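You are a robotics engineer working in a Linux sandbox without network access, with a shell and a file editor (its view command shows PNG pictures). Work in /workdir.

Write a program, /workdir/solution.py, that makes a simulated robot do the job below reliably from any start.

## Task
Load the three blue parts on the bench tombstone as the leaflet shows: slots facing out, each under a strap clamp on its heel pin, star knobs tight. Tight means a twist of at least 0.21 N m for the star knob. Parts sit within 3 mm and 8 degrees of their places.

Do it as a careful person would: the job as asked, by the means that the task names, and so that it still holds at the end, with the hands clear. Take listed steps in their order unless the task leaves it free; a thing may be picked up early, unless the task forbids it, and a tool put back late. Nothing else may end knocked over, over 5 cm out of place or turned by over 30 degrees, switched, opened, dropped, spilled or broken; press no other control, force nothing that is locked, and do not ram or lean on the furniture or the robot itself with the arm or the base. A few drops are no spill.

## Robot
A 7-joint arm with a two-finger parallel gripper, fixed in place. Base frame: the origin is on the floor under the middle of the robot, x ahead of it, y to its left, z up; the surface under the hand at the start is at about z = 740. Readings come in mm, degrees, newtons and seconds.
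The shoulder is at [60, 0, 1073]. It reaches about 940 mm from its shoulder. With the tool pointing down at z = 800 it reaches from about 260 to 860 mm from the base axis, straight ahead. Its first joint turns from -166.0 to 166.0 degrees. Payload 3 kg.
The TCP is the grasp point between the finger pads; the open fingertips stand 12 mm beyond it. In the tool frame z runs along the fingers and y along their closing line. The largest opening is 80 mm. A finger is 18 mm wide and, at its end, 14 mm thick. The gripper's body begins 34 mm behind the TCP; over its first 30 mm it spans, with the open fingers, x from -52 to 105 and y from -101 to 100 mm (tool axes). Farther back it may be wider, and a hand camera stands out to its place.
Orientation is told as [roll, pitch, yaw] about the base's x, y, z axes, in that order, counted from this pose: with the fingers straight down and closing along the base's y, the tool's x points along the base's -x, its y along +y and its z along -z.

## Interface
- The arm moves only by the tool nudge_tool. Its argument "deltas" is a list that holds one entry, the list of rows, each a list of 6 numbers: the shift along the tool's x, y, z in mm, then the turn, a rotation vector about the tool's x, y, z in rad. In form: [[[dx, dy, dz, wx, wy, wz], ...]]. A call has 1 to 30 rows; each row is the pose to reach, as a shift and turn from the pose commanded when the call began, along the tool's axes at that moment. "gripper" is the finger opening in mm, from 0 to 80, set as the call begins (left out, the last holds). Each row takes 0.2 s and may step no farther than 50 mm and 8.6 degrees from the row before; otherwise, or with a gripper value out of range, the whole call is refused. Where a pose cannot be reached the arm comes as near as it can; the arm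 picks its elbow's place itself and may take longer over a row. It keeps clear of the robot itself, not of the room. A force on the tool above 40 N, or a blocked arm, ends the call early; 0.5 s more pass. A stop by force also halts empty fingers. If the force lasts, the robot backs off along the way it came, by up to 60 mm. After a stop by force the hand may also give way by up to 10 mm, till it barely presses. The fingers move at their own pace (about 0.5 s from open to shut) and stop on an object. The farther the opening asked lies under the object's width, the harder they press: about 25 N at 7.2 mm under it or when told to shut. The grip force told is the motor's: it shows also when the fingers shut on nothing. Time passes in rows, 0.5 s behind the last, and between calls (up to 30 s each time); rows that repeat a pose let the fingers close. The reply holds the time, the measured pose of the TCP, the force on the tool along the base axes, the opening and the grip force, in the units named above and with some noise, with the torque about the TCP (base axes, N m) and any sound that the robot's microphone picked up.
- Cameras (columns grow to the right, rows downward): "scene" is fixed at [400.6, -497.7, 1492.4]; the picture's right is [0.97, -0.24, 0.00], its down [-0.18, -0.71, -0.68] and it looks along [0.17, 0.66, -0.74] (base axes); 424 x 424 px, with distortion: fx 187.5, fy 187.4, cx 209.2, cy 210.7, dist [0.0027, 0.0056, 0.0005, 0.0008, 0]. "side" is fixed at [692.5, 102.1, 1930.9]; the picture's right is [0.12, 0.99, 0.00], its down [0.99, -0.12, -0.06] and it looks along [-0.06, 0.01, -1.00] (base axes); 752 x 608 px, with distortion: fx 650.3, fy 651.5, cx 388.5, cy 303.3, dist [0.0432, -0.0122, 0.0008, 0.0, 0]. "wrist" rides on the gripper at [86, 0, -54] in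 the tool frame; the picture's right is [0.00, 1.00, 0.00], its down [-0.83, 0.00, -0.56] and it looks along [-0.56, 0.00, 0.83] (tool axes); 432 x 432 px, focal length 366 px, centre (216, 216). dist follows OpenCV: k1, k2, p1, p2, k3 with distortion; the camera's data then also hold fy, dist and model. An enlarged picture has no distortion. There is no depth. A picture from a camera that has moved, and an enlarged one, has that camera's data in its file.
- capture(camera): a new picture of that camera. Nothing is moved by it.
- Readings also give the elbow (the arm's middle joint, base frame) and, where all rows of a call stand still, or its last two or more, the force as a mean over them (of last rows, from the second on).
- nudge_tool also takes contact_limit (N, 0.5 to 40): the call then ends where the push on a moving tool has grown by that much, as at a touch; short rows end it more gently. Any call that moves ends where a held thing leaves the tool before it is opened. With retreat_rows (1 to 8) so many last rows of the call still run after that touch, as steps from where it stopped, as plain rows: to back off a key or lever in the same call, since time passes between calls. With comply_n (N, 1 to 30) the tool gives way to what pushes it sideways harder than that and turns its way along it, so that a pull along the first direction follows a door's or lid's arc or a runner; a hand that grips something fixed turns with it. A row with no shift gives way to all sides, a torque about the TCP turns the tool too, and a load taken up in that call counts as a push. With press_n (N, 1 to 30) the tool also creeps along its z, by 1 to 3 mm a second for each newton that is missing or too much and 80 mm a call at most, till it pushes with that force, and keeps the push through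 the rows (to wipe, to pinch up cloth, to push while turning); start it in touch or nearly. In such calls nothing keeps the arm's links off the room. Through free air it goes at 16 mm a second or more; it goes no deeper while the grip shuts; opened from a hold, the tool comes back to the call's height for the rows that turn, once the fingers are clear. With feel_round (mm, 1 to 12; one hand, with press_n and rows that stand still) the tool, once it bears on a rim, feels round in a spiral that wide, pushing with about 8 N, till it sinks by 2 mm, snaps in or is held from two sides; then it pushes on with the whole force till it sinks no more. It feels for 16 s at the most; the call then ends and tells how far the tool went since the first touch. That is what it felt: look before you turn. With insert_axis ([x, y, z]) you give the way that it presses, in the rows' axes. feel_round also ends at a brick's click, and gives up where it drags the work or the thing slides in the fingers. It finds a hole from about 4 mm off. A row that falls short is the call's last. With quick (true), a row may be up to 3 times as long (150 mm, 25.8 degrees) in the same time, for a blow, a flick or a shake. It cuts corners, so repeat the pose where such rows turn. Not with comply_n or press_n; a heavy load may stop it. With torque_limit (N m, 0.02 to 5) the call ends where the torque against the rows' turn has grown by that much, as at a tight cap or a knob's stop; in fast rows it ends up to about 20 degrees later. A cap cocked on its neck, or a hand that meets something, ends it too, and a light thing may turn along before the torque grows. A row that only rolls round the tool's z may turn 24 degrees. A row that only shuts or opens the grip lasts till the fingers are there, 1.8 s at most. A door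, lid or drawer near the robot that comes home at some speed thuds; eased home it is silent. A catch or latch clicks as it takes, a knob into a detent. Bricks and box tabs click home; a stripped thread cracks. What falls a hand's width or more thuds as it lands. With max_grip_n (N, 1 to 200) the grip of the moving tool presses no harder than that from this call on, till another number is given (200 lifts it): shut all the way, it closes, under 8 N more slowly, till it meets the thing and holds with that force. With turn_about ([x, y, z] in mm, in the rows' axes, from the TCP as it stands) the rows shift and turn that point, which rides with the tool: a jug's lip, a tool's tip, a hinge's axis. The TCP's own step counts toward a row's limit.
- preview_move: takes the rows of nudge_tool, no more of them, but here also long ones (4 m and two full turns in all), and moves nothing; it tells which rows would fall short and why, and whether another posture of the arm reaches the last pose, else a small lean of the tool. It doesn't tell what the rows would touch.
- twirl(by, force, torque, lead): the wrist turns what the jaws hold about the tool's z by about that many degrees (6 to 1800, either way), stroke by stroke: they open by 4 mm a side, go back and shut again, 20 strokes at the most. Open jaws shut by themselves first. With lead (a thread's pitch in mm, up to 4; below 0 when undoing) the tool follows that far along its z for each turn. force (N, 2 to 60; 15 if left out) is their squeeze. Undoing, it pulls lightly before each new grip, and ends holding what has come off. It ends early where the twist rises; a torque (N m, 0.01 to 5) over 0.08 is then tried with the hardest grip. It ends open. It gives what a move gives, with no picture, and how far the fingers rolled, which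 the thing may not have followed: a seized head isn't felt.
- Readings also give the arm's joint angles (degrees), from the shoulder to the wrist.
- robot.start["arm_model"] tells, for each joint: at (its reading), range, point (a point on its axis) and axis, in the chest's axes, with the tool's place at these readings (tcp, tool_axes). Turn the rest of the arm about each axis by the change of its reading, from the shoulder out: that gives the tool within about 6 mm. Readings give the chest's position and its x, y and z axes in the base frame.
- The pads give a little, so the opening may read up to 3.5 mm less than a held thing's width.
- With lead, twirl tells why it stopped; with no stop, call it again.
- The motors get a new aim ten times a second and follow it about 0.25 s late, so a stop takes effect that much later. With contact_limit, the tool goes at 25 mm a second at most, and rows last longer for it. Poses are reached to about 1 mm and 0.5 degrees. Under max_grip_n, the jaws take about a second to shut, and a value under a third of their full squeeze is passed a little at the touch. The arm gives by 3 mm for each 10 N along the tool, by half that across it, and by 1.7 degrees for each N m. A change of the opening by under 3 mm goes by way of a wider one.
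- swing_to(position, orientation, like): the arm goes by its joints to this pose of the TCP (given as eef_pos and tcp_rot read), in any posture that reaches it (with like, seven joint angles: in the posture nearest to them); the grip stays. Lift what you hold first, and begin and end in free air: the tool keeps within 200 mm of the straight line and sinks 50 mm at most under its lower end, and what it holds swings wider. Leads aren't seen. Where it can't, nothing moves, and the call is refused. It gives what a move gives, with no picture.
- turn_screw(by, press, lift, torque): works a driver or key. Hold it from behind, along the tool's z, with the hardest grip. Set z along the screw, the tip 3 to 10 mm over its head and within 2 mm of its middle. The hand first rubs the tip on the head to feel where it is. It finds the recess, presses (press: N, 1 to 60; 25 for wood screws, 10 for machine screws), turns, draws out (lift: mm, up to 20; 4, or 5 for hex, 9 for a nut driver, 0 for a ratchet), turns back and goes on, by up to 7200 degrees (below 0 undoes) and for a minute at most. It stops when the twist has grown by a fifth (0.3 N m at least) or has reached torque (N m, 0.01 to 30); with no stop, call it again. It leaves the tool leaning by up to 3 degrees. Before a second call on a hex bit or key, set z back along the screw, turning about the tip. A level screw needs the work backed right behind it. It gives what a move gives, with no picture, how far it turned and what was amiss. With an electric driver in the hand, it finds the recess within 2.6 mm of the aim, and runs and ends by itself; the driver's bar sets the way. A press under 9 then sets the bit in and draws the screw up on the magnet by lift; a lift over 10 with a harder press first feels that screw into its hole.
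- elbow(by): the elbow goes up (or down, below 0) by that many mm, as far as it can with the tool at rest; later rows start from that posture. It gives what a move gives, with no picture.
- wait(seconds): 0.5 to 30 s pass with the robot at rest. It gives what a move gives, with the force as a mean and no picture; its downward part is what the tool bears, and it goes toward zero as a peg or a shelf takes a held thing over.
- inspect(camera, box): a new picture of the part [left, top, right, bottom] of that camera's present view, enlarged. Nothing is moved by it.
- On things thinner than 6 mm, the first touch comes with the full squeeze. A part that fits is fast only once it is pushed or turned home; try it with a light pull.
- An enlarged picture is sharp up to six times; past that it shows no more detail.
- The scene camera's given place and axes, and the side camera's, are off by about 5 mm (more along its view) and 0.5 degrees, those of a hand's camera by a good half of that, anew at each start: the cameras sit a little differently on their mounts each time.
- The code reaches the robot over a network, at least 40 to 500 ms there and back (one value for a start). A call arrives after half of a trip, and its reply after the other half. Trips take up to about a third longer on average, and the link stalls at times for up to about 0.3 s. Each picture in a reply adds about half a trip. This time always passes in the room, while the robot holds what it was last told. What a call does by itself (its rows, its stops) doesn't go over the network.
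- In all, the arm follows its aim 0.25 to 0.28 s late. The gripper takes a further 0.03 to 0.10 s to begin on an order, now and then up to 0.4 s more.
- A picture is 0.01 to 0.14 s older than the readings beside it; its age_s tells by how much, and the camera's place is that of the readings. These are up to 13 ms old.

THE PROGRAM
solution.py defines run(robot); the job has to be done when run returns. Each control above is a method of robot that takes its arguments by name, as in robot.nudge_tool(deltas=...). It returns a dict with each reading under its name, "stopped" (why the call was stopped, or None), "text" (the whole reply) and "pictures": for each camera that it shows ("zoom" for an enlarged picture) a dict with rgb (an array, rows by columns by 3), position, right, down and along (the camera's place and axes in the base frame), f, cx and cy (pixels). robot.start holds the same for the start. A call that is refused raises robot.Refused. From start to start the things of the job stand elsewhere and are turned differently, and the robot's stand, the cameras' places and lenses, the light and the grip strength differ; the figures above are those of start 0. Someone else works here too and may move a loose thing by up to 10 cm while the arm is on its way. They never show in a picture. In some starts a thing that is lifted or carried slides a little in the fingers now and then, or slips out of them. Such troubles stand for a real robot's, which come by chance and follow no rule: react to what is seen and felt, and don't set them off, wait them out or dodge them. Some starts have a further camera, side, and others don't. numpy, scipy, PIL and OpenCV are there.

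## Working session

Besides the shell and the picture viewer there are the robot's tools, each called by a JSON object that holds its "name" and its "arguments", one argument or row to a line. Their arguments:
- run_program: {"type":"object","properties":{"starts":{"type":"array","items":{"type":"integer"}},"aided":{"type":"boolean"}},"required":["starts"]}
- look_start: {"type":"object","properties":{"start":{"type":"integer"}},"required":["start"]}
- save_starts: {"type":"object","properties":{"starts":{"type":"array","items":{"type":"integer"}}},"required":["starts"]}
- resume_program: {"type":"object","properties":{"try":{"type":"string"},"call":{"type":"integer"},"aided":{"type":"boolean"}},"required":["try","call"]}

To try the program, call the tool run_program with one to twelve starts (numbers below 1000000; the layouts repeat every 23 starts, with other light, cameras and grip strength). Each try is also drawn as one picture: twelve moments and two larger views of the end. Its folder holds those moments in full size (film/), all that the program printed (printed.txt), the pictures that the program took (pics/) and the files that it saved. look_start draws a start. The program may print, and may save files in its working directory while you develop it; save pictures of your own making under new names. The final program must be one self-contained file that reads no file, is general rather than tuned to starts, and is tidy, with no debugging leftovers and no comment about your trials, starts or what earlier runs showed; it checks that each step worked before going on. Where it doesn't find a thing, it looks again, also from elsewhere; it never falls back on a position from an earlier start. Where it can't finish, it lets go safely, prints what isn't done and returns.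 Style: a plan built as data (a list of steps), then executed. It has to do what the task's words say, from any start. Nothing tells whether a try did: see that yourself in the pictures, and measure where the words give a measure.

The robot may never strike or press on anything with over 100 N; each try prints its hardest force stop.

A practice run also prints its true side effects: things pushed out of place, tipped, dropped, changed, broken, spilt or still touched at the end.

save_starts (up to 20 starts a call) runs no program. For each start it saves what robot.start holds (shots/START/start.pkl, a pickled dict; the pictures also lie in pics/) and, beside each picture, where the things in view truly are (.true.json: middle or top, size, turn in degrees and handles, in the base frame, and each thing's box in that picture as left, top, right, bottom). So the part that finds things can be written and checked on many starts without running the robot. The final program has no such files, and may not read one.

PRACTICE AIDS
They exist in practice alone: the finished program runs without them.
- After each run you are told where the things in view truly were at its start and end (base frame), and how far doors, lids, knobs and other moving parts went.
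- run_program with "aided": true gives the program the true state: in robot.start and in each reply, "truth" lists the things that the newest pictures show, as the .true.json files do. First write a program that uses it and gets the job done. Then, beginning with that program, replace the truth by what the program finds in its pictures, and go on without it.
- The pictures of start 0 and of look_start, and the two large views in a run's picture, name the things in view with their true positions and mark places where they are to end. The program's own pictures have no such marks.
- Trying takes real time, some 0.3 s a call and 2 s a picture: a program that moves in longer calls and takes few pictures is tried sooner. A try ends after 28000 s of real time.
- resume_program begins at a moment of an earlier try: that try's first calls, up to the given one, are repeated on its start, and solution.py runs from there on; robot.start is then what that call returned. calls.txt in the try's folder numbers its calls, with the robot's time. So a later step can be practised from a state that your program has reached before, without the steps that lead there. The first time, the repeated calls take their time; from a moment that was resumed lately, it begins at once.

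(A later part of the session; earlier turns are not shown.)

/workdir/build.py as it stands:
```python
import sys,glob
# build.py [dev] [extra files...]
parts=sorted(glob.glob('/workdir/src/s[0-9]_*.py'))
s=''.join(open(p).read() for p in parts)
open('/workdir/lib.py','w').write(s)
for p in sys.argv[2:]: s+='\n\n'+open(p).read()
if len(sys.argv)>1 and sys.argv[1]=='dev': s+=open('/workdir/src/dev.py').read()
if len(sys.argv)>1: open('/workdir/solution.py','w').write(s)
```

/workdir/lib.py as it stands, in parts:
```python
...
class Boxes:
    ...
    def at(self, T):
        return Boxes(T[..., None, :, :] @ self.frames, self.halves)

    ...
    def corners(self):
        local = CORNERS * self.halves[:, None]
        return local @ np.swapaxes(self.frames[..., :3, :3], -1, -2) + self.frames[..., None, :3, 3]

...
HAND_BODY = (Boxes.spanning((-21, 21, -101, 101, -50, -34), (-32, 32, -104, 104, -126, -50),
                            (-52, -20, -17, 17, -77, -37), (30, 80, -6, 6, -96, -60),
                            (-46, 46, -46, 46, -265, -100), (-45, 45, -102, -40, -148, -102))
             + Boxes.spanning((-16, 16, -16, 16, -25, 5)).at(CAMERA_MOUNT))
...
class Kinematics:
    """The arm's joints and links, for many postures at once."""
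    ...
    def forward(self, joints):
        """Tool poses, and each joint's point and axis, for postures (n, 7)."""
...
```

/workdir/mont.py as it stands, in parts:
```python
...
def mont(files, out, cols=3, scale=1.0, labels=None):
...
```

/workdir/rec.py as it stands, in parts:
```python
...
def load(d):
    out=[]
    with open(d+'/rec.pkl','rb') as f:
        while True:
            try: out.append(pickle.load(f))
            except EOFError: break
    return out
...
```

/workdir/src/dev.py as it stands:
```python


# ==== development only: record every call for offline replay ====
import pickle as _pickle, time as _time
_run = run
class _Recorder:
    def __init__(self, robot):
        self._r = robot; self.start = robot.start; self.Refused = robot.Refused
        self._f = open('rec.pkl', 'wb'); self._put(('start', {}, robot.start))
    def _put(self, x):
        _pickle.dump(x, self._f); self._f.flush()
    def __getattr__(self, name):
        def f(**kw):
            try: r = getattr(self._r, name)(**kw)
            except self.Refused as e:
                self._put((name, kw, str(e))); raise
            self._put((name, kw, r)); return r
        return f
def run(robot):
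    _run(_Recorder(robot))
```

```bash
cd /workdir; cat src/s4_scene.py
```

```text
# ---------------------------------------------------------------- the loose things
# A thing's frame has its origin at the foot of its hole or shank, and the bench's axes once it is in place.

@dataclass(eq=False)
class Kind:
    name: str
    colour: str
    pieces: list        # convex pieces, for its outline
    boxes: Boxes        # for keeping clear of it
    rests: list         # (rotation, turn after which it looks the same) for each way that it can lie
    seat: tuple         # x and z of its place in the bench frame

    def __post_init__(self):
        self.points = np.vstack(self.pieces)
        self.middle = (self.points.min(0) + self.points.max(0)) / 2
        self.radius = np.linalg.norm(self.points - self.middle, axis=1).max()

    def resting(self, rotation, spot):
        """Its pose when it lies so turned on a spot."""
        points = moved(rotation, self.points - self.middle)
        return shift(spot - points[:, 2].min() * Z) @ rotation @ shift(-self.middle)


def round_boxes(radius, z0, z1):
    bar = Boxes.spanning((-0.96 * radius, 0.96 * radius, -0.42 * radius, 0.42 * radius, z0, z1))
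    return bar + bar.at(turn(Z, 60)) + bar.at(turn(Z, 120))


UPRIGHT = np.eye(4)
LOBE = np.vstack([ring(4.5, z, 12) + [x, 0, 0] for x in (-12.2, 12.2) for z in (7, 21)])
PART = Kind("blue part", "blue", list(Boxes.spanning((-14, 14, -23.5, 23.5, 0, 104), (-14, -9, -26, 26, 0, 104),
                                                   (9, 14, -26, 26, 0, 104)).corners()),
            Boxes.spanning((-14, 14, -26, 26, 0, 104)),
            [(UPRIGHT, 180), (turn(Y, 90), 180), (turn(X, 90), 180)], (DOWEL_X, LEDGE_TOP))
PIN = Kind("heel pin", "gold", [lathe((8.9, 16), (8.9, 32.7), (7.6, 34)), lathe((4.9, 0), (4.9, 16))],
           round_boxes(9, 16, 34) + Boxes.spanning((-4.5, 4.5, -4.5, 4.5, 0, 16)),
           [(UPRIGHT, 1), (turn(Y, 180), 1), (turn(Y, 90), 360)], (HOLE_X, BLOCK_TOP - 16))
STRAP = Kind("strap clamp", "dark", [extruded(12.7, (-40, 0), (-40, 6.7), (-16, 16), (41.5, 16), (41.5, 0))],
             Boxes.spanning((-40, 42, -13, 13, 0, 16)),
             [(UPRIGHT, 360), (turn(X, 180), 360), (turn(X, 90), 360), (turn(X, -90), 360), (turn(Y, 90), 360)],
             (STUD_X, BLOCK_TOP + 16.5))
KNOB = Kind("star knob", "red", [lathe((12.7, 7), (12.7, 21)), lathe((8.8, 0), (8.8, 7))]
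            + [moved(turn(Z, angle), LOBE) for angle in (0, 60, 120)],
            round_boxes(16.2, 7, 21) + Boxes.spanning((-8, 8, -8, 8, 0, 7)),
            [(UPRIGHT, 60), (turn(Y, 180), 60), (turn(Y, 90) @ turn(Z, 30), 360)], (STUD_X, STUD_TOP))
KINDS = (PART, PIN, STRAP, KNOB)
POCKETS = [(0, 52, 16, 8.5)] + [(y, 52 + z, 3.5, 10) for y in (-12, 12) for z in (-29, 29)]


@dataclass(eq=False)
class Thing:
    kind: Kind
    pose: np.ndarray
    station: float = None

    @property
    def middle(self):
        return moved(self.pose, self.kind.middle)

    @property
    def pieces(self):
        return [moved(self.pose, piece) for piece in self.kind.pieces]

    @property
    def boxes(self):
        return self.kind.boxes.at(self.pose)


ON_A_LEVEL = np.array([20, 20, 20, 1e-3, 1e-3, 20])
ON_ITS_SUPPORT = np.array([20, 20, 1e-3, 1e-3, 1e-3, 20])
ANY_WAY = np.full(6, 20)


def trace(thing, views, screens, reach):
    """Follow a thing's outline in the pictures.

    For each point of it that should be seen: how it moves outward with a shift and turn of the
    thing, how far out the real edge is, whether there is one, and how exact that is (mm)."""
    columns = [np.zeros((0, 9))]
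    pieces, middle, colour = thing.pieces, thing.middle, thing.kind.colour
    for view in views:
        scale = view.scale(middle)
        if view.local(middle)[2] < 20:
            continue
        points, normals = view.outline(pieces, max(2.0 * scale, 2))
        pixels = view.project(points)
        seen = view.sees(points, screens.before) & (view.sample(screens.unclear(view), pixels + 2 * normals) < 0.5)
        if not seen.any():
            continue
        points, normals, pixels = points[seen], normals[seen], pixels[seen]
        miss, edge = view.border(colour, pixels, normals, max(reach * scale, 2))
        rates = view.rates(points, normals) / scale
        columns.append(np.c_[rates, np.radians(np.cross(points - middle, rates)), miss / scale, edge,
                             np.full(len(miss), 0.5 + 0.7 / scale)])
    columns = np.vstack(columns)
    return columns[:, :6], *columns[:, 6:].T


def fit(thing, views, screens, reaches, give, axes=np.eye(3)):
    """Fit a thing to the pictures. give tells how far it may be off, along and about the axes.

    Returns the fitted thing and the share of its outline that agrees with the pictures."""
    basis = np.kron(np.eye(2), axes)
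    total = np.zeros(6)
    for reach in reaches:
        rows, misses, found, slack = trace(thing, views, screens, reach)
        if found.sum() < 8:
            return thing, 0.0
        rows = rows @ basis
        change = np.zeros(6)
        for _ in range(3):
            weighted = rows.T * found / (slack ** 2 + (3 * slack * (misses - rows @ change) / reach) ** 2)
            change = np.linalg.solve(weighted @ rows + np.diag(2 / give ** 2), weighted @ misses - 2 * total / give ** 2)
        total += change
        step, middle = basis @ change, thing.middle
        thing = Thing(thing.kind, shift(middle + step[:3]) @ turn(step[3:]) @ shift(-middle) @ thing.pose)
    return thing, float(np.sum(found / (1 + ((misses - rows @ change) / slack) ** 4)) / max(len(found), 25))


def slot_evidence(part, views, screens):
    """Above 0 if the pictures show the part's slots on the side that its pose has them, else below."""
    across, along = np.meshgrid(np.arange(-22.0, 23), np.arange(4.0, 101))
    pockets = np.any([(np.abs(across - y) < width) & (np.abs(along - z) < height) for y, z, width, height in POCKETS], 0)
    evidence = 0.0
    for side in (-1, 1):
        points = moved(part.pose, np.stack([np.full_like(across, 14 * side), across, along], -1))
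        for view in views:
            facing = side * part.pose[:3, 0] @ unit(view.eye - part.middle)
            pixels = view.project(points)
            seen = view.sees(points, screens.before.grown(3)) & (view.sample(view.purity("blue"), pixels) > 0.5)
            seen = pockets & (cv2.erode(seen.astype(np.uint8), np.ones((7, 7))) > 0)
            if facing > 0.15 and seen.sum() > 100:
                shade = np.log(view.sample(view.brightness(), pixels))
                detail = np.abs(cv2.GaussianBlur(shade, (0, 0), 1) - cv2.GaussianBlur(shade, (0, 0), 3.5))
                slotted = np.clip(np.log(np.median(detail[seen]) / 0.015), -1, 1)
                evidence -= side * slotted * seen.sum() / pockets.sum() * min(2 * facing, 1)
    return evidence


class Screens:
    """What hides a thing of one colour: boxes before it, and parts of pictures that tell nothing of it."""

    def __init__(self, scene, colour, others):
        self.before = sum((other.boxes for other in others), (FIXTURE + STUDS).grown(-0.7).at(scene.bench))
        self.like = [piece for other in others if other.kind.colour == colour for piece in other.pieces]
        self.like += list(scene.leaflet.corners())
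        if colour == "dark":
            self.like += list((PALLET + RACKS + Boxes.spanning((-36, 0, -135, 135, 38, BLOCK_TOP))).at(scene.bench).corners())
        self.masks = {}

    def unclear(self, view):
        if view not in self.masks:
            mask = view.silhouette(self.like + list(view.hand.corners()))
            self.masks[view] = cv2.dilate(mask, np.ones((3, 3))).astype(np.float32)
        return self.masks[view]


class Scene:
    """What is known of the bench and the things on it."""

    def __init__(self):
        self.bench = None
        self.leaflet = Boxes.spanning((-2000, 2000, -2000, 2000, 0, TABLE_HEIGHT + 275))
        self.things = []

    def obstacles(self, without=None, table=True):
        boxes = self.leaflet
        if self.bench is not None:
            boxes += (FIXTURE + DOWELS + STUDS + PEGS + SCREW_HEADS + (TABLE if table else Boxes())).at(self.bench)
        return sum((thing.boxes for thing in self.things if thing is not without), boxes)

    def loose(self, kind):
        return [thing for thing in self.things if thing.kind is kind and thing.station is None]

    def place_for(self, kind, station):
        return self.bench @ shift(kind.seat[0], station, kind.seat[1])

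    def screens(self, colour, without=None):
        return Screens(self, colour, [thing for thing in self.things if thing is not without])

    def floor(self, points):
        """The height of the table or the tombstone under each point."""
        local = moved(inverse(self.bench), points)[..., None, :2]
        over = np.all(np.abs(local - FIXTURE.frames[:, :2, 3]) < FIXTURE.halves[:, :2], -1)
        return TABLE_HEIGHT + np.max(over * 2 * FIXTURE.halves[:, 2], -1)

    def observe(self, views, middle, radius, kinds=KINDS):
        """Bring the loose things within a radius up to date: confirm, drop or add them."""
        for kind in kinds:
            for thing in self.loose(kind):
                screens = self.screens(kind.colour, thing)
                witnesses = self.witnesses(thing.middle, views, screens)
                if np.linalg.norm((thing.middle - middle)[:2]) < radius and len(witnesses) > 1:
                    fitted, share = self.settle(thing, witnesses, screens, (4, 3))
                    if share > 0.55:
                        thing.pose = fitted.pose
                    else:
                        self.things.remove(thing)
            self.search(kind, views, middle, radius)

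    @staticmethod
    def witnesses(point, views, screens, count=4):
        """The views that see a point best, from well apart."""
        views = [view for view in views if view.shows(view.project(point), 15 * view.scale(point))
                 and view.sees(point[None] + 6 * Z, screens.before)[0]]
        chosen = []
        while views and len(chosen) < count:
            apart = [min([angle_between(view.eye - point, other.eye - point) for other in chosen] + [35]) for view in views]
            chosen.append(views.pop(int(np.argmax([view.scale(point) * (a + 5) for view, a in zip(views, apart)]))))
        return chosen

    def search(self, kind, views, middle, radius):
        """Add the things of a kind whose colour shows where nothing known explains it."""
        cell = 4.0
        local = np.stack(np.meshgrid(np.arange(-370, 300, cell), np.arange(-605, 605, cell), [0]), -1)[:, :, 0]
        spots = moved(self.bench, local)
        spots[..., 2] = self.floor(spots)
        wanted = np.linalg.norm((spots - middle)[..., :2], axis=-1) < radius
        screens = None
        for _ in range(12):
            if screens is None:
                screens = self.screens(kind.colour)
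                votes, count = np.zeros((2,) + wanted.shape)
                for view in views:
                    points = spots[wanted] + min(kind.middle[2], 16) * Z
                    vote = self.votes(view, kind, points, screens)
                    votes[wanted] += vote
                    count[wanted] += vote != 0
                promise = cv2.blur(votes / (count + 0.7), (3, 3))
            spot = np.unravel_index(np.argmax(promise * wanted), wanted.shape)
            if (promise * wanted)[spot] < 0.25:
                break
            thing, share = self.identify(kind, spots[spot], views, screens)
            if share > 0.55 and thing.boxes.gaps(screens.before + self.leaflet).min() > -5:
                self.things.append(thing)
                screens = None
            else:
                wanted &= np.linalg.norm(spots - spots[spot], axis=-1) > 0.6 * kind.radius + 8
        if kind is PART:
            for part in self.loose(PART):
                if slot_evidence(part, views, self.screens("blue", part)) < 0:
                    part.pose = part.pose @ turn(Z, 180)

    @staticmethod
    def votes(view, kind, points, screens):
        """For each point, whether the view shows the kind's colour there (1), another (-1) or can't tell (0)."""
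        pixels = view.project(points)
        clear = view.sees(points, screens.before) * (view.sample(screens.unclear(view), pixels) < 0.5)
        return np.clip((view.sample(view.purity(kind.colour), pixels) - 0.42) / 0.25, -1, 1) * clear

    def identify(self, kind, spot, views, screens):
        """The best pose for a thing of a kind near a spot, from all the ways that it can lie."""
        views = self.witnesses(spot + 10 * Z, views, screens)
        if len(views) < 2:
            return None, 0.0
        cell, half = kind.radius / 16, 50
        offsets = cell * np.stack(np.meshgrid(*[np.arange(-half, half + 1)] * 2, [0]), -1)[:, :, 0]
        guesses = []
        for rest, period in kind.rests:
            level = moved(kind.resting(rest, spot), kind.middle)
            plans = [self.votes(view, kind, level + offsets, screens).astype(np.float32) for view in views]
            options = []
            for yaw in range(0, period, 15):
                guess = Thing(kind, kind.resting(turn(Z, yaw) @ rest, spot))
                match = 0
                for view, plan in zip(views, plans):
                    shadow = np.zeros((61, 61), np.uint8)
                    for piece in guess.pieces:
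                        cast = view.eye + (piece - view.eye) * (level[2] - view.eye[2]) / (piece[:, 2:] - view.eye[2])
                        hull = cv2.convexHull((8 * ((cast - level)[:, :2] / cell + 30)).astype(np.int32))
                        cv2.fillConvexPoly(shadow, hull, 1, shift=3)
                    match = match + cv2.matchTemplate(plan, shadow.astype(np.float32), cv2.TM_CCORR)
                _, score, _, where = cv2.minMaxLoc(match)
                options.append((score, yaw, shift(*(cell * (np.array(where) - half + 30)), 0) @ guess.pose))
            options.sort(key=lambda option: -option[0])
            guesses += options[:1] + [other for other in options if 50 < abs(other[1] - options[0][1]) < 310][:1]
        guesses.sort(key=lambda guess: -guess[0])
        fits = [self.settle(Thing(kind, T), views, screens, (8, 6, 4, 3)) for score, _, T in guesses[:4]
                if score > 0.7 * guesses[0][0]]
        return max(fits, key=lambda result: result[1], default=(None, 0.0))

    def settle(self, thing, views, screens, reaches):
        """Fit a thing as lying flat on its support, or, if that agrees much less, as leaning."""
        fine = (2, 1.5, 1.5)
        level, _ = fit(thing, views, screens, reaches, ON_A_LEVEL)
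        points = moved(level.pose, level.kind.points)
        floors = np.r_[self.floor(points), self.floor(level.middle), TABLE_HEIGHT]
        drop = floors[np.argmin(np.abs(floors - points[:, 2].min()))] - points[:, 2].min()
        level, share = fit(Thing(level.kind, shift(drop * Z) @ level.pose), views, screens, (3,) + fine, ON_ITS_SUPPORT)
        if share < 0.75:
            leaning, leaning_share = fit(thing, views, screens, tuple(np.repeat(reaches, 2)) + fine, ANY_WAY)
            propped = leaning.boxes.gaps(self.obstacles(thing)).min() < 3
            if propped and leaning_share - 0.12 > share:
                return leaning, leaning_share - 0.12
        return level, share
```

```bash
cd /workdir; cat src/s5_pilot.py src/s6_planner.py; cat p_survey.py p_probe.py
```

```text
# ---------------------------------------------------------------- ways through free air

class Pilot:
    """Takes the arm through free air, along ways checked against the scene."""

    CRUISING_HEIGHT = TABLE_HEIGHT + 250
    BERTH = 22.0

    def __init__(self, arm, scene):
        self.arm, self.scene, self.kinematics = arm, scene, arm.kinematics
        self.load = Boxes()

    def hand(self):
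        return HAND_BODY + fingers(self.arm.opening) + self.load

    def gaps(self, joints):
        obstacles = self.scene.obstacles()
        hand = self.hand().at(self.kinematics.forward(joints)[0])
        return np.minimum(hand.gaps(obstacles).min(1), self.kinematics.link_gaps(joints, obstacles))

    def free(self, start, end):
        shares = np.linspace(0, 1, int(np.abs(end - start).max() / 2.5) + 3)[:, None]
        gaps = self.gaps(start + shares * (end - start))
        return gaps.min() >= min(self.BERTH, gaps[0] - 1, gaps[-1] - 1)

    def raised(self, joints, extra):
        """A posture above the given one with the hand at cruising height, drawn in if need be."""
        tool = self.kinematics.forward(joints[None])[0][0]
        rise = max(self.CRUISING_HEIGHT + extra - self.hand().at(tool).corners()[..., 2].min(), 0)
        inward = unit((self.kinematics.shoulder - tool[:3, 3]) * [1, 1, 0])
        tools = np.array([shift(rise * Z + way * inward) @ tool for way in range(0, 250, 30)])
        postures, reached = self.kinematics.solve(tools, joints)
        return postures[np.argmax(reached)]

    def go(self, tool, joints):
        """Swing to a tool pose, over the top of whatever is in the way."""
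        start = self.arm.joints
        routes = [[]]
        for extra in (0, 70, 140):
            first, last = self.raised(start, extra), self.raised(joints, extra)
            routes += [[first], [last], [first, last], [first, self.raised((first + last) / 2, extra + 40), last]]
        for route in routes:
            legs = list(zip([start] + route, route + [joints]))
            if all(self.free(*leg) for leg in legs):
                break
        else:
            raise Trouble("no free way")
        postures = [begin + share * (end - begin) for begin, end in legs
                    for share in np.linspace(0, 1, int(np.abs(end - begin).max() / 100) + 2)[1:]]
        for posture in postures[:-1]:
            self.arm.swing(self.kinematics.forward(posture[None])[0][0], posture)
        self.arm.swing(tool, joints)

    def viewpoints(self, point, range_, slants):
        """Tool poses, postures and lines of sight from which a point can be seen."""
        tools = np.array([looking_at(point, range_, yaw, slant) for yaw in range(0, 360, 20) for slant in slants])
        joints, reached = self.kinematics.solve(tools)
        tools, joints = tools[reached], joints[reached]
        clear = self.gaps(joints) > self.BERTH + 8
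        return tools[clear], joints[clear], (tools[clear] @ CAMERA_MOUNT)[:, :3, 2]

    def effort(self, joints):
        return np.abs((joints - self.arm.joints) * [1, 1, 1, 1, 0.5, 0.5, 0.3]).max(-1)

    def face(self, point, range_, sight):
        """Aim the camera at a point, as nearly as possible along a line of sight."""
        for nearer in (1.0, 0.85, 0.7):
            tools, joints, sights = self.viewpoints(point, range_ * nearer, (-30, -15, 0, 15, 30, 42))
            if len(tools):
                best = np.argmin(angle_between(sights, sight) + 0.08 * self.effort(joints))
                return self.go(tools[best], joints[best])
        raise Trouble("no place to look from")


# ---------------------------------------------------------------- choosing grasps

@dataclass
class Grasps:
    """Tool poses in a thing's frame, with the thing's width between the fingers and a cost."""
    frames: np.ndarray
    widths: np.ndarray
    costs: np.ndarray

    def __getitem__(self, index):
        return Grasps(self.frames[index], self.widths[index], self.costs[index])

    @staticmethod
    def around(kind, *holds):
        """From rows of (closing axis, width, points, how far the tool may stay back from them)."""
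        rows = []
        for axis, width, points, backs in holds:
            first = X if axis[2] else Z
            for closing in (axis, -axis):
                for lean in np.arange(0, 360, 7.5):
                    along = moved(turn(axis, lean), first)
                    rotation = np.c_[np.cross(closing, along), closing, along]
                    rows += [(pose(rotation, point - back * along), width, 0.06 * back + cost)
                             for *point, cost in points for back in backs]
        grasps = Grasps(*(np.array(column) for column in zip(*rows)))
        return grasps[HAND_BODY.at(grasps.frames).gaps(kind.boxes).min(1) > 4]


@dataclass
class Handling:
    """How a kind of thing can be held, and how it can be set down to be taken anew."""
    grasps: Grasps
    symmetries: np.ndarray
    stagings: list      # (way to lie, tilt that it may be let go with)


def handling_of(kind):
    if kind is PART:
        points = [(0, 0, 52 + z, 0.15 * (abs(z) > 40)) for z in (-43, -34, -22, 0, 22, 34, 43)]
        return Handling(Grasps.around(kind, (Y, 52, points, (0, 4)), (X, 28, points, (0, 10))),
                        np.array([UPRIGHT, shift(0, 0, 104) @ turn(X, 180)]),
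                        [(UPRIGHT, 0), (turn(Y, 90), 0), (turn(Y, -90), 0), (turn(X, 90), 0)])
    if kind is PIN:
        return Handling(Grasps.around(kind, (Y, 17.8, [(0, 0, 25, 0)], (0, 4.5, 7, 9.5))),
                        np.array([turn(Z, angle) for angle in range(0, 360, 10)]),
                        [(UPRIGHT, 0), (turn(Y, 90), 0), (turn(Y, 90), 25)])
    if kind is STRAP:
        flanks = [(x, 0, 8, 0) for x in (-10, 2, 16, 30)] + [(-24, 0, 6, 0.5)]
        return Handling(Grasps.around(kind, (Y, 26, flanks, (0, 6.5, 9.5)), (Z, 16, flanks[:4], (0, 4))), UPRIGHT[None],
                        [(UPRIGHT, 0), (UPRIGHT, 15), (UPRIGHT, -15), (turn(Y, 90), 0)])
    across = [(moved(turn(Z, angle), Y), 32, [(0, 0, 14, 0)], (0, 1.5, 4)) for angle in (0, 15, 30, 45)]
    return Handling(Grasps.around(kind, *across), np.array([turn(Z, angle) for angle in range(0, 360, 60)]),
                    [(UPRIGHT, 0), (UPRIGHT, 22), (UPRIGHT, -22), (turn(Y, 90), 0)])


@dataclass
class Pick:
    thing: Thing
    pose: np.ndarray    # the thing's pose, or a twin of it by symmetry
    grasp: Grasps       # one grasp, in that pose's frame
    tool: np.ndarray
    joints: np.ndarray
    opening: float
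    cost: float


class Planner:
    """Finds grasps that suit both where a thing lies and where it is to go, if need be by way of a regrasp."""

    # The hand may come askew to a thing that is hemmed in; shutting the fingers then turns it straight.
    APPROACHES = ([(UPRIGHT, 5.0, 0.0), (UPRIGHT, 2.5, 0.8)]
                  + [(turn(Z, angle), 6.0, 2.0 + abs(angle) / 10) for angle in (-15, 15, -30, 30)]
                  + [(turn(X, angle), 6.0, 2.0 + abs(angle) / 10) for angle in (-10, 10, -20, 20)])
    RELEASE_GAP = 4.0
    REGRASP_COST = 3.0
    NO_WAY_ON_COST = 20.0

    def __init__(self, kinematics, scene):
        self.kinematics, self.scene = kinematics, scene
        self.handling = {kind: handling_of(kind) for kind in KINDS}

    def rate(self, kind, poses, grasps, obstacles, gap, skew=UPRIGHT):
        """The cost of each grasp on a thing at each pose (infinite if it can't be), and the postures."""
        tools = poses[:, None] @ grasps.frames @ skew
        lean = angle_between(tools[..., :3, 2], -Z)
        lever = np.cross((poses @ np.r_[kind.middle, 1])[:, None, :3] - tools[..., :3, 3], Z)
        costs = grasps.costs + (lean / 45) ** 2 + 0.02 * np.abs(np.sum(lever * tools[..., :3, 1], -1))
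        costs[(lean > 75) | (np.abs(tools[..., 2, 1]) > 0.4)] = np.inf
        postures = np.zeros(costs.shape + (7,))
        for width in np.unique(grasps.widths):
            hand = HAND_BODY.grown(2.5) + fingers(width + 2 * gap)
            chosen = np.isfinite(costs) & (grasps.widths == width)
            above = hand.at(tools[chosen]).corners()[..., 2].min((1, 2)) > TABLE_HEIGHT + 1
            costs[chosen] += np.where(above, 0, np.inf)
            chosen &= np.isfinite(costs)
            room = hand.at(tools[chosen]).gaps(obstacles, 8).min(1)
            costs[chosen] += np.where(room > 1, 0.03 * (8 - room) ** 2, np.inf)
        chosen = np.isfinite(costs)
        if chosen.any():
            joints, reached = self.kinematics.solve(tools[chosen])
            reached &= self.kinematics.solve(shift(50 * Z) @ tools[chosen], joints)[1]
            room = self.kinematics.link_gaps(joints, obstacles + TABLE.at(self.scene.bench))
            slack = np.minimum(joints - self.kinematics.low, self.kinematics.high - joints).min(1)
            costs[chosen] += np.where(reached & (room > 4), 0.05 * np.maximum(15 - slack, 0) + 0.1 * np.maximum(20 - room, 0), np.inf)
            postures[chosen] = joints
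        return costs, postures

    def rate_places(self, kind, station, grasps):
        """The poses of a thing at a station, and the costs and postures of each grasp there."""
        poses = self.scene.place_for(kind, station) @ self.handling[kind].symmetries
        early = shift(3 * Z * (kind is PIN))
        costs, postures = self.rate(kind, early @ poses, grasps, self.scene.obstacles(table=False), self.RELEASE_GAP)
        if kind is KNOB:
            costs[:, angle_between(grasps.frames[:, :3, 2], -Z) > 5] = np.inf
        return poses, costs, postures

    def free_spot(self, without):
        """A place on the table with room all round, at an easy reach."""
        spots = moved(self.scene.bench, [(x, y, 0) for x in range(-300, 200, 20) for y in range(-520, 530, 20)])
        posts = Boxes(np.array([shift(spot + 20 * Z) for spot in spots]), np.zeros((len(spots), 3)))
        room = posts.gaps(self.scene.obstacles(without, table=False), 170)
        reach = np.linalg.norm((spots - self.kinematics.shoulder)[:, :2], axis=1)
        return spots[np.argmax(room - 0.4 * np.abs(reach - 520))]

    def rate_stagings(self, kind, station, grasps, without=None):
        """Poses to set a thing down in, and the cost of each grasp there with the way on to the station."""
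        handling, spot = self.handling[kind], self.free_spot(without)
        obstacles = self.scene.obstacles(without, table=False)
        if station is not None:
            last = self.rate_places(kind, station, handling.grasps)[1].min(0)
            fitting, last = handling.grasps[np.isfinite(last)], last[np.isfinite(last)]
        poses, onward = [], []
        for rest, tilt in handling.stagings:
            yaws = [turn(Z, yaw) for yaw in range(0, 360, 30)]
            poses += [kind.resting(yaw @ rest @ turn(Y, tilt), spot) for yaw in yaws]
            costs = np.full(len(yaws), self.NO_WAY_ON_COST)
            if station is not None and len(last):
                lying = np.array([kind.resting(yaw @ rest, spot) for yaw in yaws])
                costs = np.minimum(costs, (self.rate(kind, lying, fitting, obstacles, 5)[0] + last).min(1))
            onward.append(costs + self.REGRASP_COST + abs(tilt) / 10)
        poses = np.array(poses)
        costs, postures = self.rate(kind, poses, grasps, obstacles, self.RELEASE_GAP)
        return poses, costs + np.concatenate(onward)[:, None], postures

    def picks(self, thing, obstacles):
        """For each grasp, the best way to take a thing with it, or None."""
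        handling = self.handling[thing.kind]
        poses = thing.pose @ handling.symmetries
        picks = [None] * len(handling.grasps.costs)
        for skew, gap, extra in self.APPROACHES:
            if extra > 1 and any(pick and pick.cost < 2.5 for pick in picks):
                break
            costs, postures = self.rate(thing.kind, poses, handling.grasps, obstacles, gap, skew)
            for index in np.flatnonzero(np.isfinite(costs.min(0))):
                variant = np.argmin(costs[:, index])
                cost, grasp = costs[variant, index] + extra, handling.grasps[[index]]
                if picks[index] is None or cost < picks[index].cost:
                    picks[index] = Pick(thing, poses[variant], grasp, poses[variant] @ grasp.frames[0] @ skew,
                                        postures[variant, index], grasp.widths[0] + 2 * gap, cost)
        return picks

    def best_pick(self, thing, station):
        """The best way to take a thing to a station (or, with none, to a free spot), or None."""
        picks = self.picks(thing, self.scene.obstacles(thing, table=False))
        grasps = self.handling[thing.kind].grasps[[pick is not None for pick in picks]]
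        picks = [pick for pick in picks if pick]
        if not picks:
            return None
        costs = np.array([pick.cost for pick in picks])
        onward = np.full(len(picks), np.inf)
        if station is not None:
            onward = self.rate_places(thing.kind, station, grasps)[1].min(0)
        if (costs + onward).min() > costs.min() + self.REGRASP_COST + 1:
            onward = np.minimum(onward, self.rate_stagings(thing.kind, station, grasps, thing)[1].min(0))
        best = picks[np.argmin(costs + onward)]
        best.cost = (costs + onward).min()
        return best if np.isfinite(best.cost) else None

    def best_place(self, kind, station, grasp):
        """Where a held thing goes next: its pose, the posture, and whether that is the station."""
        options = []
        if station is not None:
            options.append((*self.rate_places(kind, station, grasp), True))
        if not options or options[0][1].min() > self.REGRASP_COST + 2:
            options.append((*self.rate_stagings(kind, station, grasp), False))
        poses, costs, postures, final = min(options, key=lambda option: option[1].min())
        if not np.isfinite(costs.min()):
            raise Trouble(f"no place to set the {kind.name} down as it is held")
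        best = np.argmin(costs[:, 0])
        return poses[best], postures[best, 0], final
class S0:
    def obstacles(self): return Boxes.spanning((-2000,2000,-2000,2000,0,1010))
def run(robot):
    arm=Arm(robot); cam=Camera(arm); P=Pilot(arm,S0())
    best=None; V=[]
    for bearing in (0,-40,40,-80,80):
        P.face(moved(turn(Z,bearing),[650,60,740]),560,-Z)
        v=cam.take(); cam.balance([v]); s,b=guess_bench(v)
        print('bearing',bearing,round(s,2),b[:3,3].round(),round(heading(b[:3,0])))
        b,q=fit_bench([v],b,(10,6,4,3,2)); print(q)
        if q>0.6: break
    D=lambda x,y: b[:3,:3]@unit(np.array([x,y,-1.]))
    for x,y in ((0,0),(0.3,-0.5),(0.6,0),(0.3,0.5),(-0.3,0)):
        P.face(moved(b,[20,0,100]),400,D(x,y)); cam.take()
    for x,y in ((110,330),(110,40),(110,-220),(110,-480),(-130,-480),(-130,-220),(-130,40),(-130,330)):
        P.face(moved(b,[x,y,0]),520,-Z); cam.take()
    print(arm.reading['clock'])
def run(robot):
    arm=Arm(robot); S=Scene(); S.bench=shift(650,110,740); S.leaflet=LEAFLET.at(S.bench@shift(257,-186,0)@turn(Z,-4)@turn(Y,-60))
    for k,c,yaw in ((PART,(780,286,792),-13),(PART,(611,483,792),4),(PART,(658,397,804),176),(STRAP,(505,1,748),97),(STRAP,(404,-79,748),-20),(KNOB,(448,-176,750.5),0),(PIN,(541,-400,757),0)):
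        S.things.append(Thing(k,shift(c)@turn(Z,yaw)@shift(-k.middle)))
    P=Pilot(arm,S); K=arm.kinematics
    def go(T):
        q,ok=K.solve(T[None]); assert ok[0]; P.go(T,q[0])
    go(shift(650,-20,1050)@DOWN)
    for cam in('side','scene'):
        p=robot.start['pictures'][cam]; L=(np.array([560,-20,1250.])-p['position'])@np.c_[p['right'],p['down'],p['along']]
        c=L[:2]/L[2]*p['f']+[p['cx'],p['cy']]; h=200*p['f']/L[2]; n=p['rgb'].shape
        robot.inspect(camera=cam,box=[int(max(c[0]-h,0)),int(max(c[1]-h,0)),int(min(c[0]+h,n[1])),int(min(c[1]+h,n[0]))])
    arm.grip(0)
    for axis,yaw,angs in ((Y,0,(0,)),(Y,0,(-25,-32,-45,-60)),(Y,0,(45,52,62,75)),(X,0,(25,35,-35))):
        for a in angs:
            R=turn(axis,a)@DOWN
            best=None
            for yaw in range(0,360,15):
                T=shift(410,290,0)@turn(Z,yaw)@R; low=P.hand().at(T).corners()[...,2].min(1); T=shift(0,0,740-low.min())@T
                q,ok=K.solve(np.array([T,shift(0,0,25)@T]))
                if ok.all():
                    g=min(K.link_gaps(q,S.obstacles()).min(),P.hand().at(T).gaps(S.obstacles(table=False)).min())
                    if g>10 and (best is None or P.effort(q[1])<best[0]): best=(P.effort(q[1]),T,q[1],low.argmin())
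            if best is None: print('none',a); continue
            _,T,q,i=best; P.go(shift(0,0,25)@T,q); arm.line(shift(0,0,4)@T)
            r=robot.nudge_tool(deltas=[[list((T[:3,:3].T@[0,0,-0.7*k]))+[0,0,0] for k in range(1,31)]],contact_limit=2); arm.note(r); arm.aim=arm.tool
            print(axis,a,'box',i,'model h %.1f real h %.1f'%(T[2,3]-740,arm.tool[2,3]-740),bool(arm.stopped))
            arm.line(shift(0,0,25)@arm.tool)
    for th,op,force in ((S.things[3],24,8),(S.things[4],24,16)):
        arm.grip(op)
        T=th.pose@shift(13,0,28)@turn(Z,90)@DOWN; go(shift(0,0,40)@T); arm.line(shift(0,0,4)@T); arm.line(shift(0,0,-4)@T,step=1,contact_limit=3)
        print('touch',arm.tool[2,3]-740)
        d=arm.tool[:3,:3].T@np.array([-40.,0,0])
        rows=[list(d*k/20)+[0,0,0.5*k/20] for k in range(1,21)]
        r=arm.call('nudge_tool',deltas=[[[0]*6]*5+rows],press_n=force); print(r['text'][:420]); arm.line(shift(0,0,40)@arm.tool)
```

View /workdir/start0/pics/000_side.png

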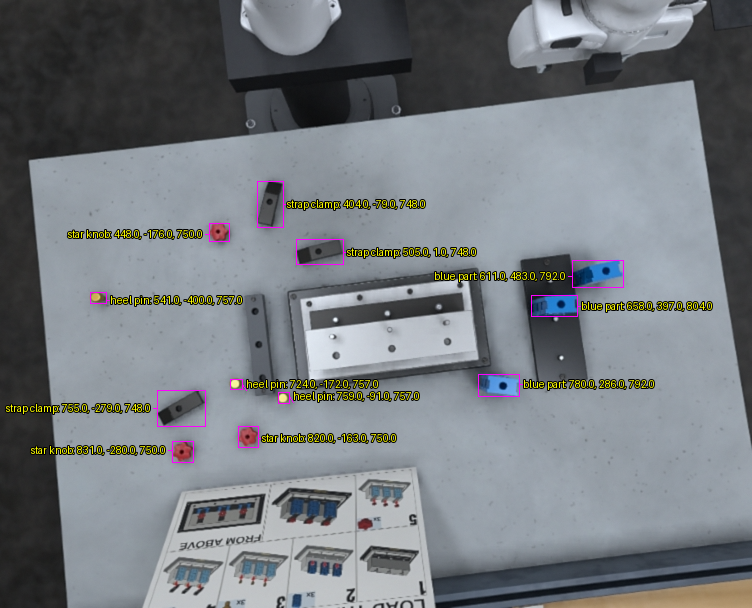

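```bash
cd /workdir; ls runs runs/016_start0 runs/016_start0/pics runs/016_start0/film; cat rec.py ds.py mont.py t12.py t14.py
```

```text
runs:
003_start0
004_start21
005_start0
006_start1
007_start6
008_start6
009_start0
010_start0
011_start0
011_start2
012_start1
012_start10
012_start11
012_start12
012_start3
012_start4
012_start5
012_start6
012_start7
012_start8
012_start9
013_start13
013_start14
013_start15
013_start16
013_start17
013_start18
013_start19
013_start20
013_start21
013_start22
014_start12
015_start12
016_start0

runs/016_start0:
calls.txt
film
film.png
pics
printed.txt
rec.pkl
solution.py

runs/016_start0/film:
00_0s.png
01_6s.png
02_12s.png
03_12s.png
04_17s.png
05_24s.png
06_30s.png
07_35s.png
08_40s.png
09_40s.png
10_46s.png
11_47s.png

runs/016_start0/pics:
000_scene.json
000_scene.png
000_side.json
000_side.png
000_wrist.json
000_wrist.png
002_zoom.json
002_zoom.png
003_zoom.json
003_zoom.png
import pickle,glob
def load(d):
    out=[]
    with open(d+'/rec.pkl','rb') as f:
        while True:
            try: out.append(pickle.load(f))
            except EOFError: break
    return out
def pics(d):
    """(picture, last reading) pairs"""
    R=load(d); last=R[0][2]; out=[]
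    for n,kw,r in R[1:]:
        if isinstance(r,str): continue
        if n in('capture','inspect'): out.append((r['pictures']['wrist' if n=='capture' else 'zoom'],last))
        elif 'eef_pos' in r: last=r
    return R[0][2],out
from lib import *
from rec import *
import json,glob,os
def rundir(n): return sorted(glob.glob(f'runs/01[1-5]_start{n}'))[-1]
def views(d):
    s,P=pics(d)
    class R: start=s
    arm=Arm(R); cam=Camera(arm); V=[]
    for p,r in P:
        v=View(cam,p,r['gripper_width']); V.append(v)
        e=tool_pose(r)@CAMERA_MOUNT
        cam.misreadings.append(np.r_[e[:3,3]-v.told[:3,3],rotation_vector(e@inverse(v.told))])
    cam.balance(V)
    return arm,cam,V
def truth(n):
    T={}
    for f in glob.glob(f'shots/{n}/pics/*.true.json'):
        for t in json.load(open(f))['things']: T[tuple(t['centre'])]=t
    return list(T.values())
import sys, cv2, numpy as np
def mont(files, out, cols=3, scale=1.0, labels=None):
    ims=[]
    for i,f in enumerate(files):
        im=cv2.imread(f) if isinstance(f,str) else f
        if im is None: im=np.zeros((10,10,3),np.uint8)
        im=cv2.resize(im,None,fx=scale,fy=scale,interpolation=cv2.INTER_CUBIC if scale>1 else cv2.INTER_AREA)
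        lab = labels[i] if labels else (f[-28:] if isinstance(f,str) else str(i))
        cv2.putText(im,lab,(3,14),cv2.FONT_HERSHEY_SIMPLEX,0.45,(0,255,255),1)
        ims.append(im)
    h=max(i.shape[0] for i in ims); w=max(i.shape[1] for i in ims)
    rows=(len(ims)+cols-1)//cols
    M=np.zeros((rows*h,cols*w,3),np.uint8)
    for k,im in enumerate(ims):
        r,c=divmod(k,cols); M[r*h:r*h+im.shape[0],c*w:c*w+im.shape[1]]=im
    cv2.imwrite(out,M)
if __name__=='__main__':
    mont(sys.argv[4:],sys.argv[1],int(sys.argv[2]),float(sys.argv[3]))
from t9 import *
def full_scene(n):
    arm,S,V=scene_of(n); S.things=true_things(n)
    K={k.name:k for k in KINDS}
    S.things=[t for t in S.things]
    for name,T in pickle.load(open(f'v/things{n}.pkl','rb')):
        th=Thing(K[name],T)
        if all(np.linalg.norm(th.middle-o.middle)>12 for o in S.things):
            if th.kind is PART and slot_evidence(th,V,S.screens('blue',th))<0: th.pose=th.pose@turn(Z,180)
            S.things.append(th)
    return arm,S
if __name__=='__main__':
  for n in map(int,sys.argv[1:]):
    arm,S=full_scene(n); P=Planner(arm.kinematics,S); t=time.time(); o=[]
    for kind in KINDS:
        for st in (0,90,-90):
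            for att in range(4):
                picks=[p for p in (P.best_pick(th,st) for th in S.loose(kind)) if p]
                if not picks:
                    th=S.loose(kind)[0]; o.append(f'!!{kind.name[-5:]} {moved(inverse(S.bench),th.middle).round()} r={np.linalg.norm(th.middle[:2]-[60,0]):.0f}'); S.things.remove(th); S.things.append(Thing(kind,S.place_for(kind,st),st)); break
                p=min(picks,key=lambda p:p.cost); S.things.remove(p.thing)
                T,q,final=P.best_place(kind,st,p.grasp)
                l=lambda T:round(float(angle_between(T[:3,2],-Z)))
                sk=np.linalg.norm(rotation_vector(inverse(p.pose@p.grasp.frames[0])@p.tool))
                if p.cost>2.5 or not final: o.append(f"{kind.name[-5:]}{'' if final else '>stage'} c={p.cost:.1f} lean {l(p.tool)}>{l(T@p.grasp.frames[0])}"+(f' skew{sk:.0f}' if sk>1 else '')+(f' tilt{angle_between(p.thing.pose[:3,2],Z):.0f}>{angle_between(T[:3,2],Z):.0f}'))
                if not final and kind is PIN and 5<abs(angle_between(T[:3,2],Z)-90)<40: T=kind.resting(swing_onto(T[:3,2],T[:3,2]*[1,1,0])@pose(T[:3,:3]),moved(T,kind.middle)*[1,1,0]+740*Z)
                S.things.append(Thing(kind,T,st if final else None))
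                if final: break
    print(n,f'{time.time()-t:.0f}s',' | '.join(o),flush=True)
from t12 import *
C=[(1,(179,235)),(1,(116,-14)),(2,(131,-23)),(4,(145,-109)),(5,(140,-135)),(7,(159,-196)),(7,(140,-425)),(8,(155,109)),(8,(141,58)),(8,(156,-52)),(9,(130,-107)),(10,(-106,-18)),(10,(164,-33)),(11,(11,-192)),(12,(138,-89)),(14,(169,-168)),(17,(190,-23)),(19,(145,50)),(20,(152,-113))]
if __name__=='__main__':
  P=None
  for n,xy in C:
    arm,S=full_scene(n); K=arm.kinematics
    P=P or Planner(K,S)
    th=min(S.things,key=lambda t:np.linalg.norm(moved(inverse(S.bench),t.middle)[:2]-xy)); S.things=[th]
    H=P.handling[th.kind]; ob=S.obstacles(th,False); out=[]
    for name,sk in (('straight',[UPRIGHT]),('skew',[turn(a,d) for a in (X,Z) for d in(-20,-10,10,20)])):
        tools=np.concatenate([((th.pose@H.symmetries)[:,None]@H.grasps.frames@s).reshape(-1,4,4) for s in sk]); w=np.tile(H.grasps.widths,len(H.symmetries)*len(sk))
        m=(angle_between(tools[:,:3,2],-Z)<60)&(np.abs(tools[:,2,1])<.4); tools,w=tools[m],w[m]; room=np.zeros(len(w))
        for ww in set(w):
            hand=(HAND_BODY.grown(2.5)+fingers(ww+5)).at(tools[w==ww]); room[w==ww]=np.where(hand.corners()[...,2].min((1,2))>741,hand.gaps(ob).min(1),-99)
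        tools=tools[room>1]; s=f'{name}: hand {len(tools)} (best {room.max():.0f})'
        if len(tools):
            q,ok=K.solve(tools); s+=f' ik {ok.sum()}'
            if ok.any(): g=K.links(q[ok]).gaps(ob); i=g.min(1).argmax(); s+=f' links {g[i].round()} lean {angle_between(tools[ok][i,:3,2],-Z):.0f}'
        out.append(s)
    print(n,th.kind.name[-5:],xy,' | '.join(out))
```

```bash
cd /workdir; python3 build.py; cat > t16.py <<'E'
from lib import *
from rec import *
R=load('runs/016_start0'); s=R[0][2]; K=Kinematics(s)
ims=[]
last=None
for n,kw,r in R[1:]:
    if n=='inspect':
        p=r['pictures']['zoom']; im=cv2.cvtColor(p['rgb'],cv2.COLOR_RGB2BGR).copy()
        sc=800/im.shape[1]; im=cv2.resize(im,None,fx=sc,fy=sc,interpolation=cv2.INTER_CUBIC)
        q=np.array(last['joint angles'])[None]; T,points,axes=K.forward(q)
        aside,back,radius=K.WRIST_BALLS.T
        C=(points[:,5,None]+aside[:,None]*axes[:,5,None]-back[:,None]*axes[:,4,None])[0]
        A=np.c_[p['right'],p['down'],p['along']]
        def pr(X):
            L=(X-p['position'])@A; return (L[:2]/L[2]*p['f']+[p['cx'],p['cy']])*sc, p['f']*sc/L[2]
        for c,rad in zip(C,radius):
            u,k=pr(c); cv2.circle(im,tuple(u.astype(int)),int(rad*k),(0,255,0),1)
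        for b in HAND_BODY.at(T[0]).corners():
            h=cv2.convexHull(np.array([pr(x)[0] for x in b]).astype(np.int32)); cv2.polylines(im,[h],True,(0,0,255),1)
        ims.append(im); print(q, points[0,4:].round(), axes[0,4:].round(2))
    elif not isinstance(r,str) and 'eef_pos' in r: last=r
from mont import mont
mont(ims,'v/a.png',2,1)
E
python3 t16.py
```

```text
[[  2.6   8.4  -4.7 111.    0.8  60.6  -2.4]] [[ 562.  -16. 1257.]
 [ 562.  -16. 1257.]
 [ 650.  -20. 1150.]] [[ 0.87 -0.04 -0.49]
 [ 0.04  1.    0.  ]
 [ 0.    0.   -1.  ]]
[[  2.6   8.4  -4.7 111.    0.8  60.6  -2.4]] [[ 562.  -16. 1257.]
 [ 562.  -16. 1257.]
 [ 650.  -20. 1150.]] [[ 0.87 -0.04 -0.49]
 [ 0.04  1.    0.  ]
 [ 0.    0.   -1.  ]]
```

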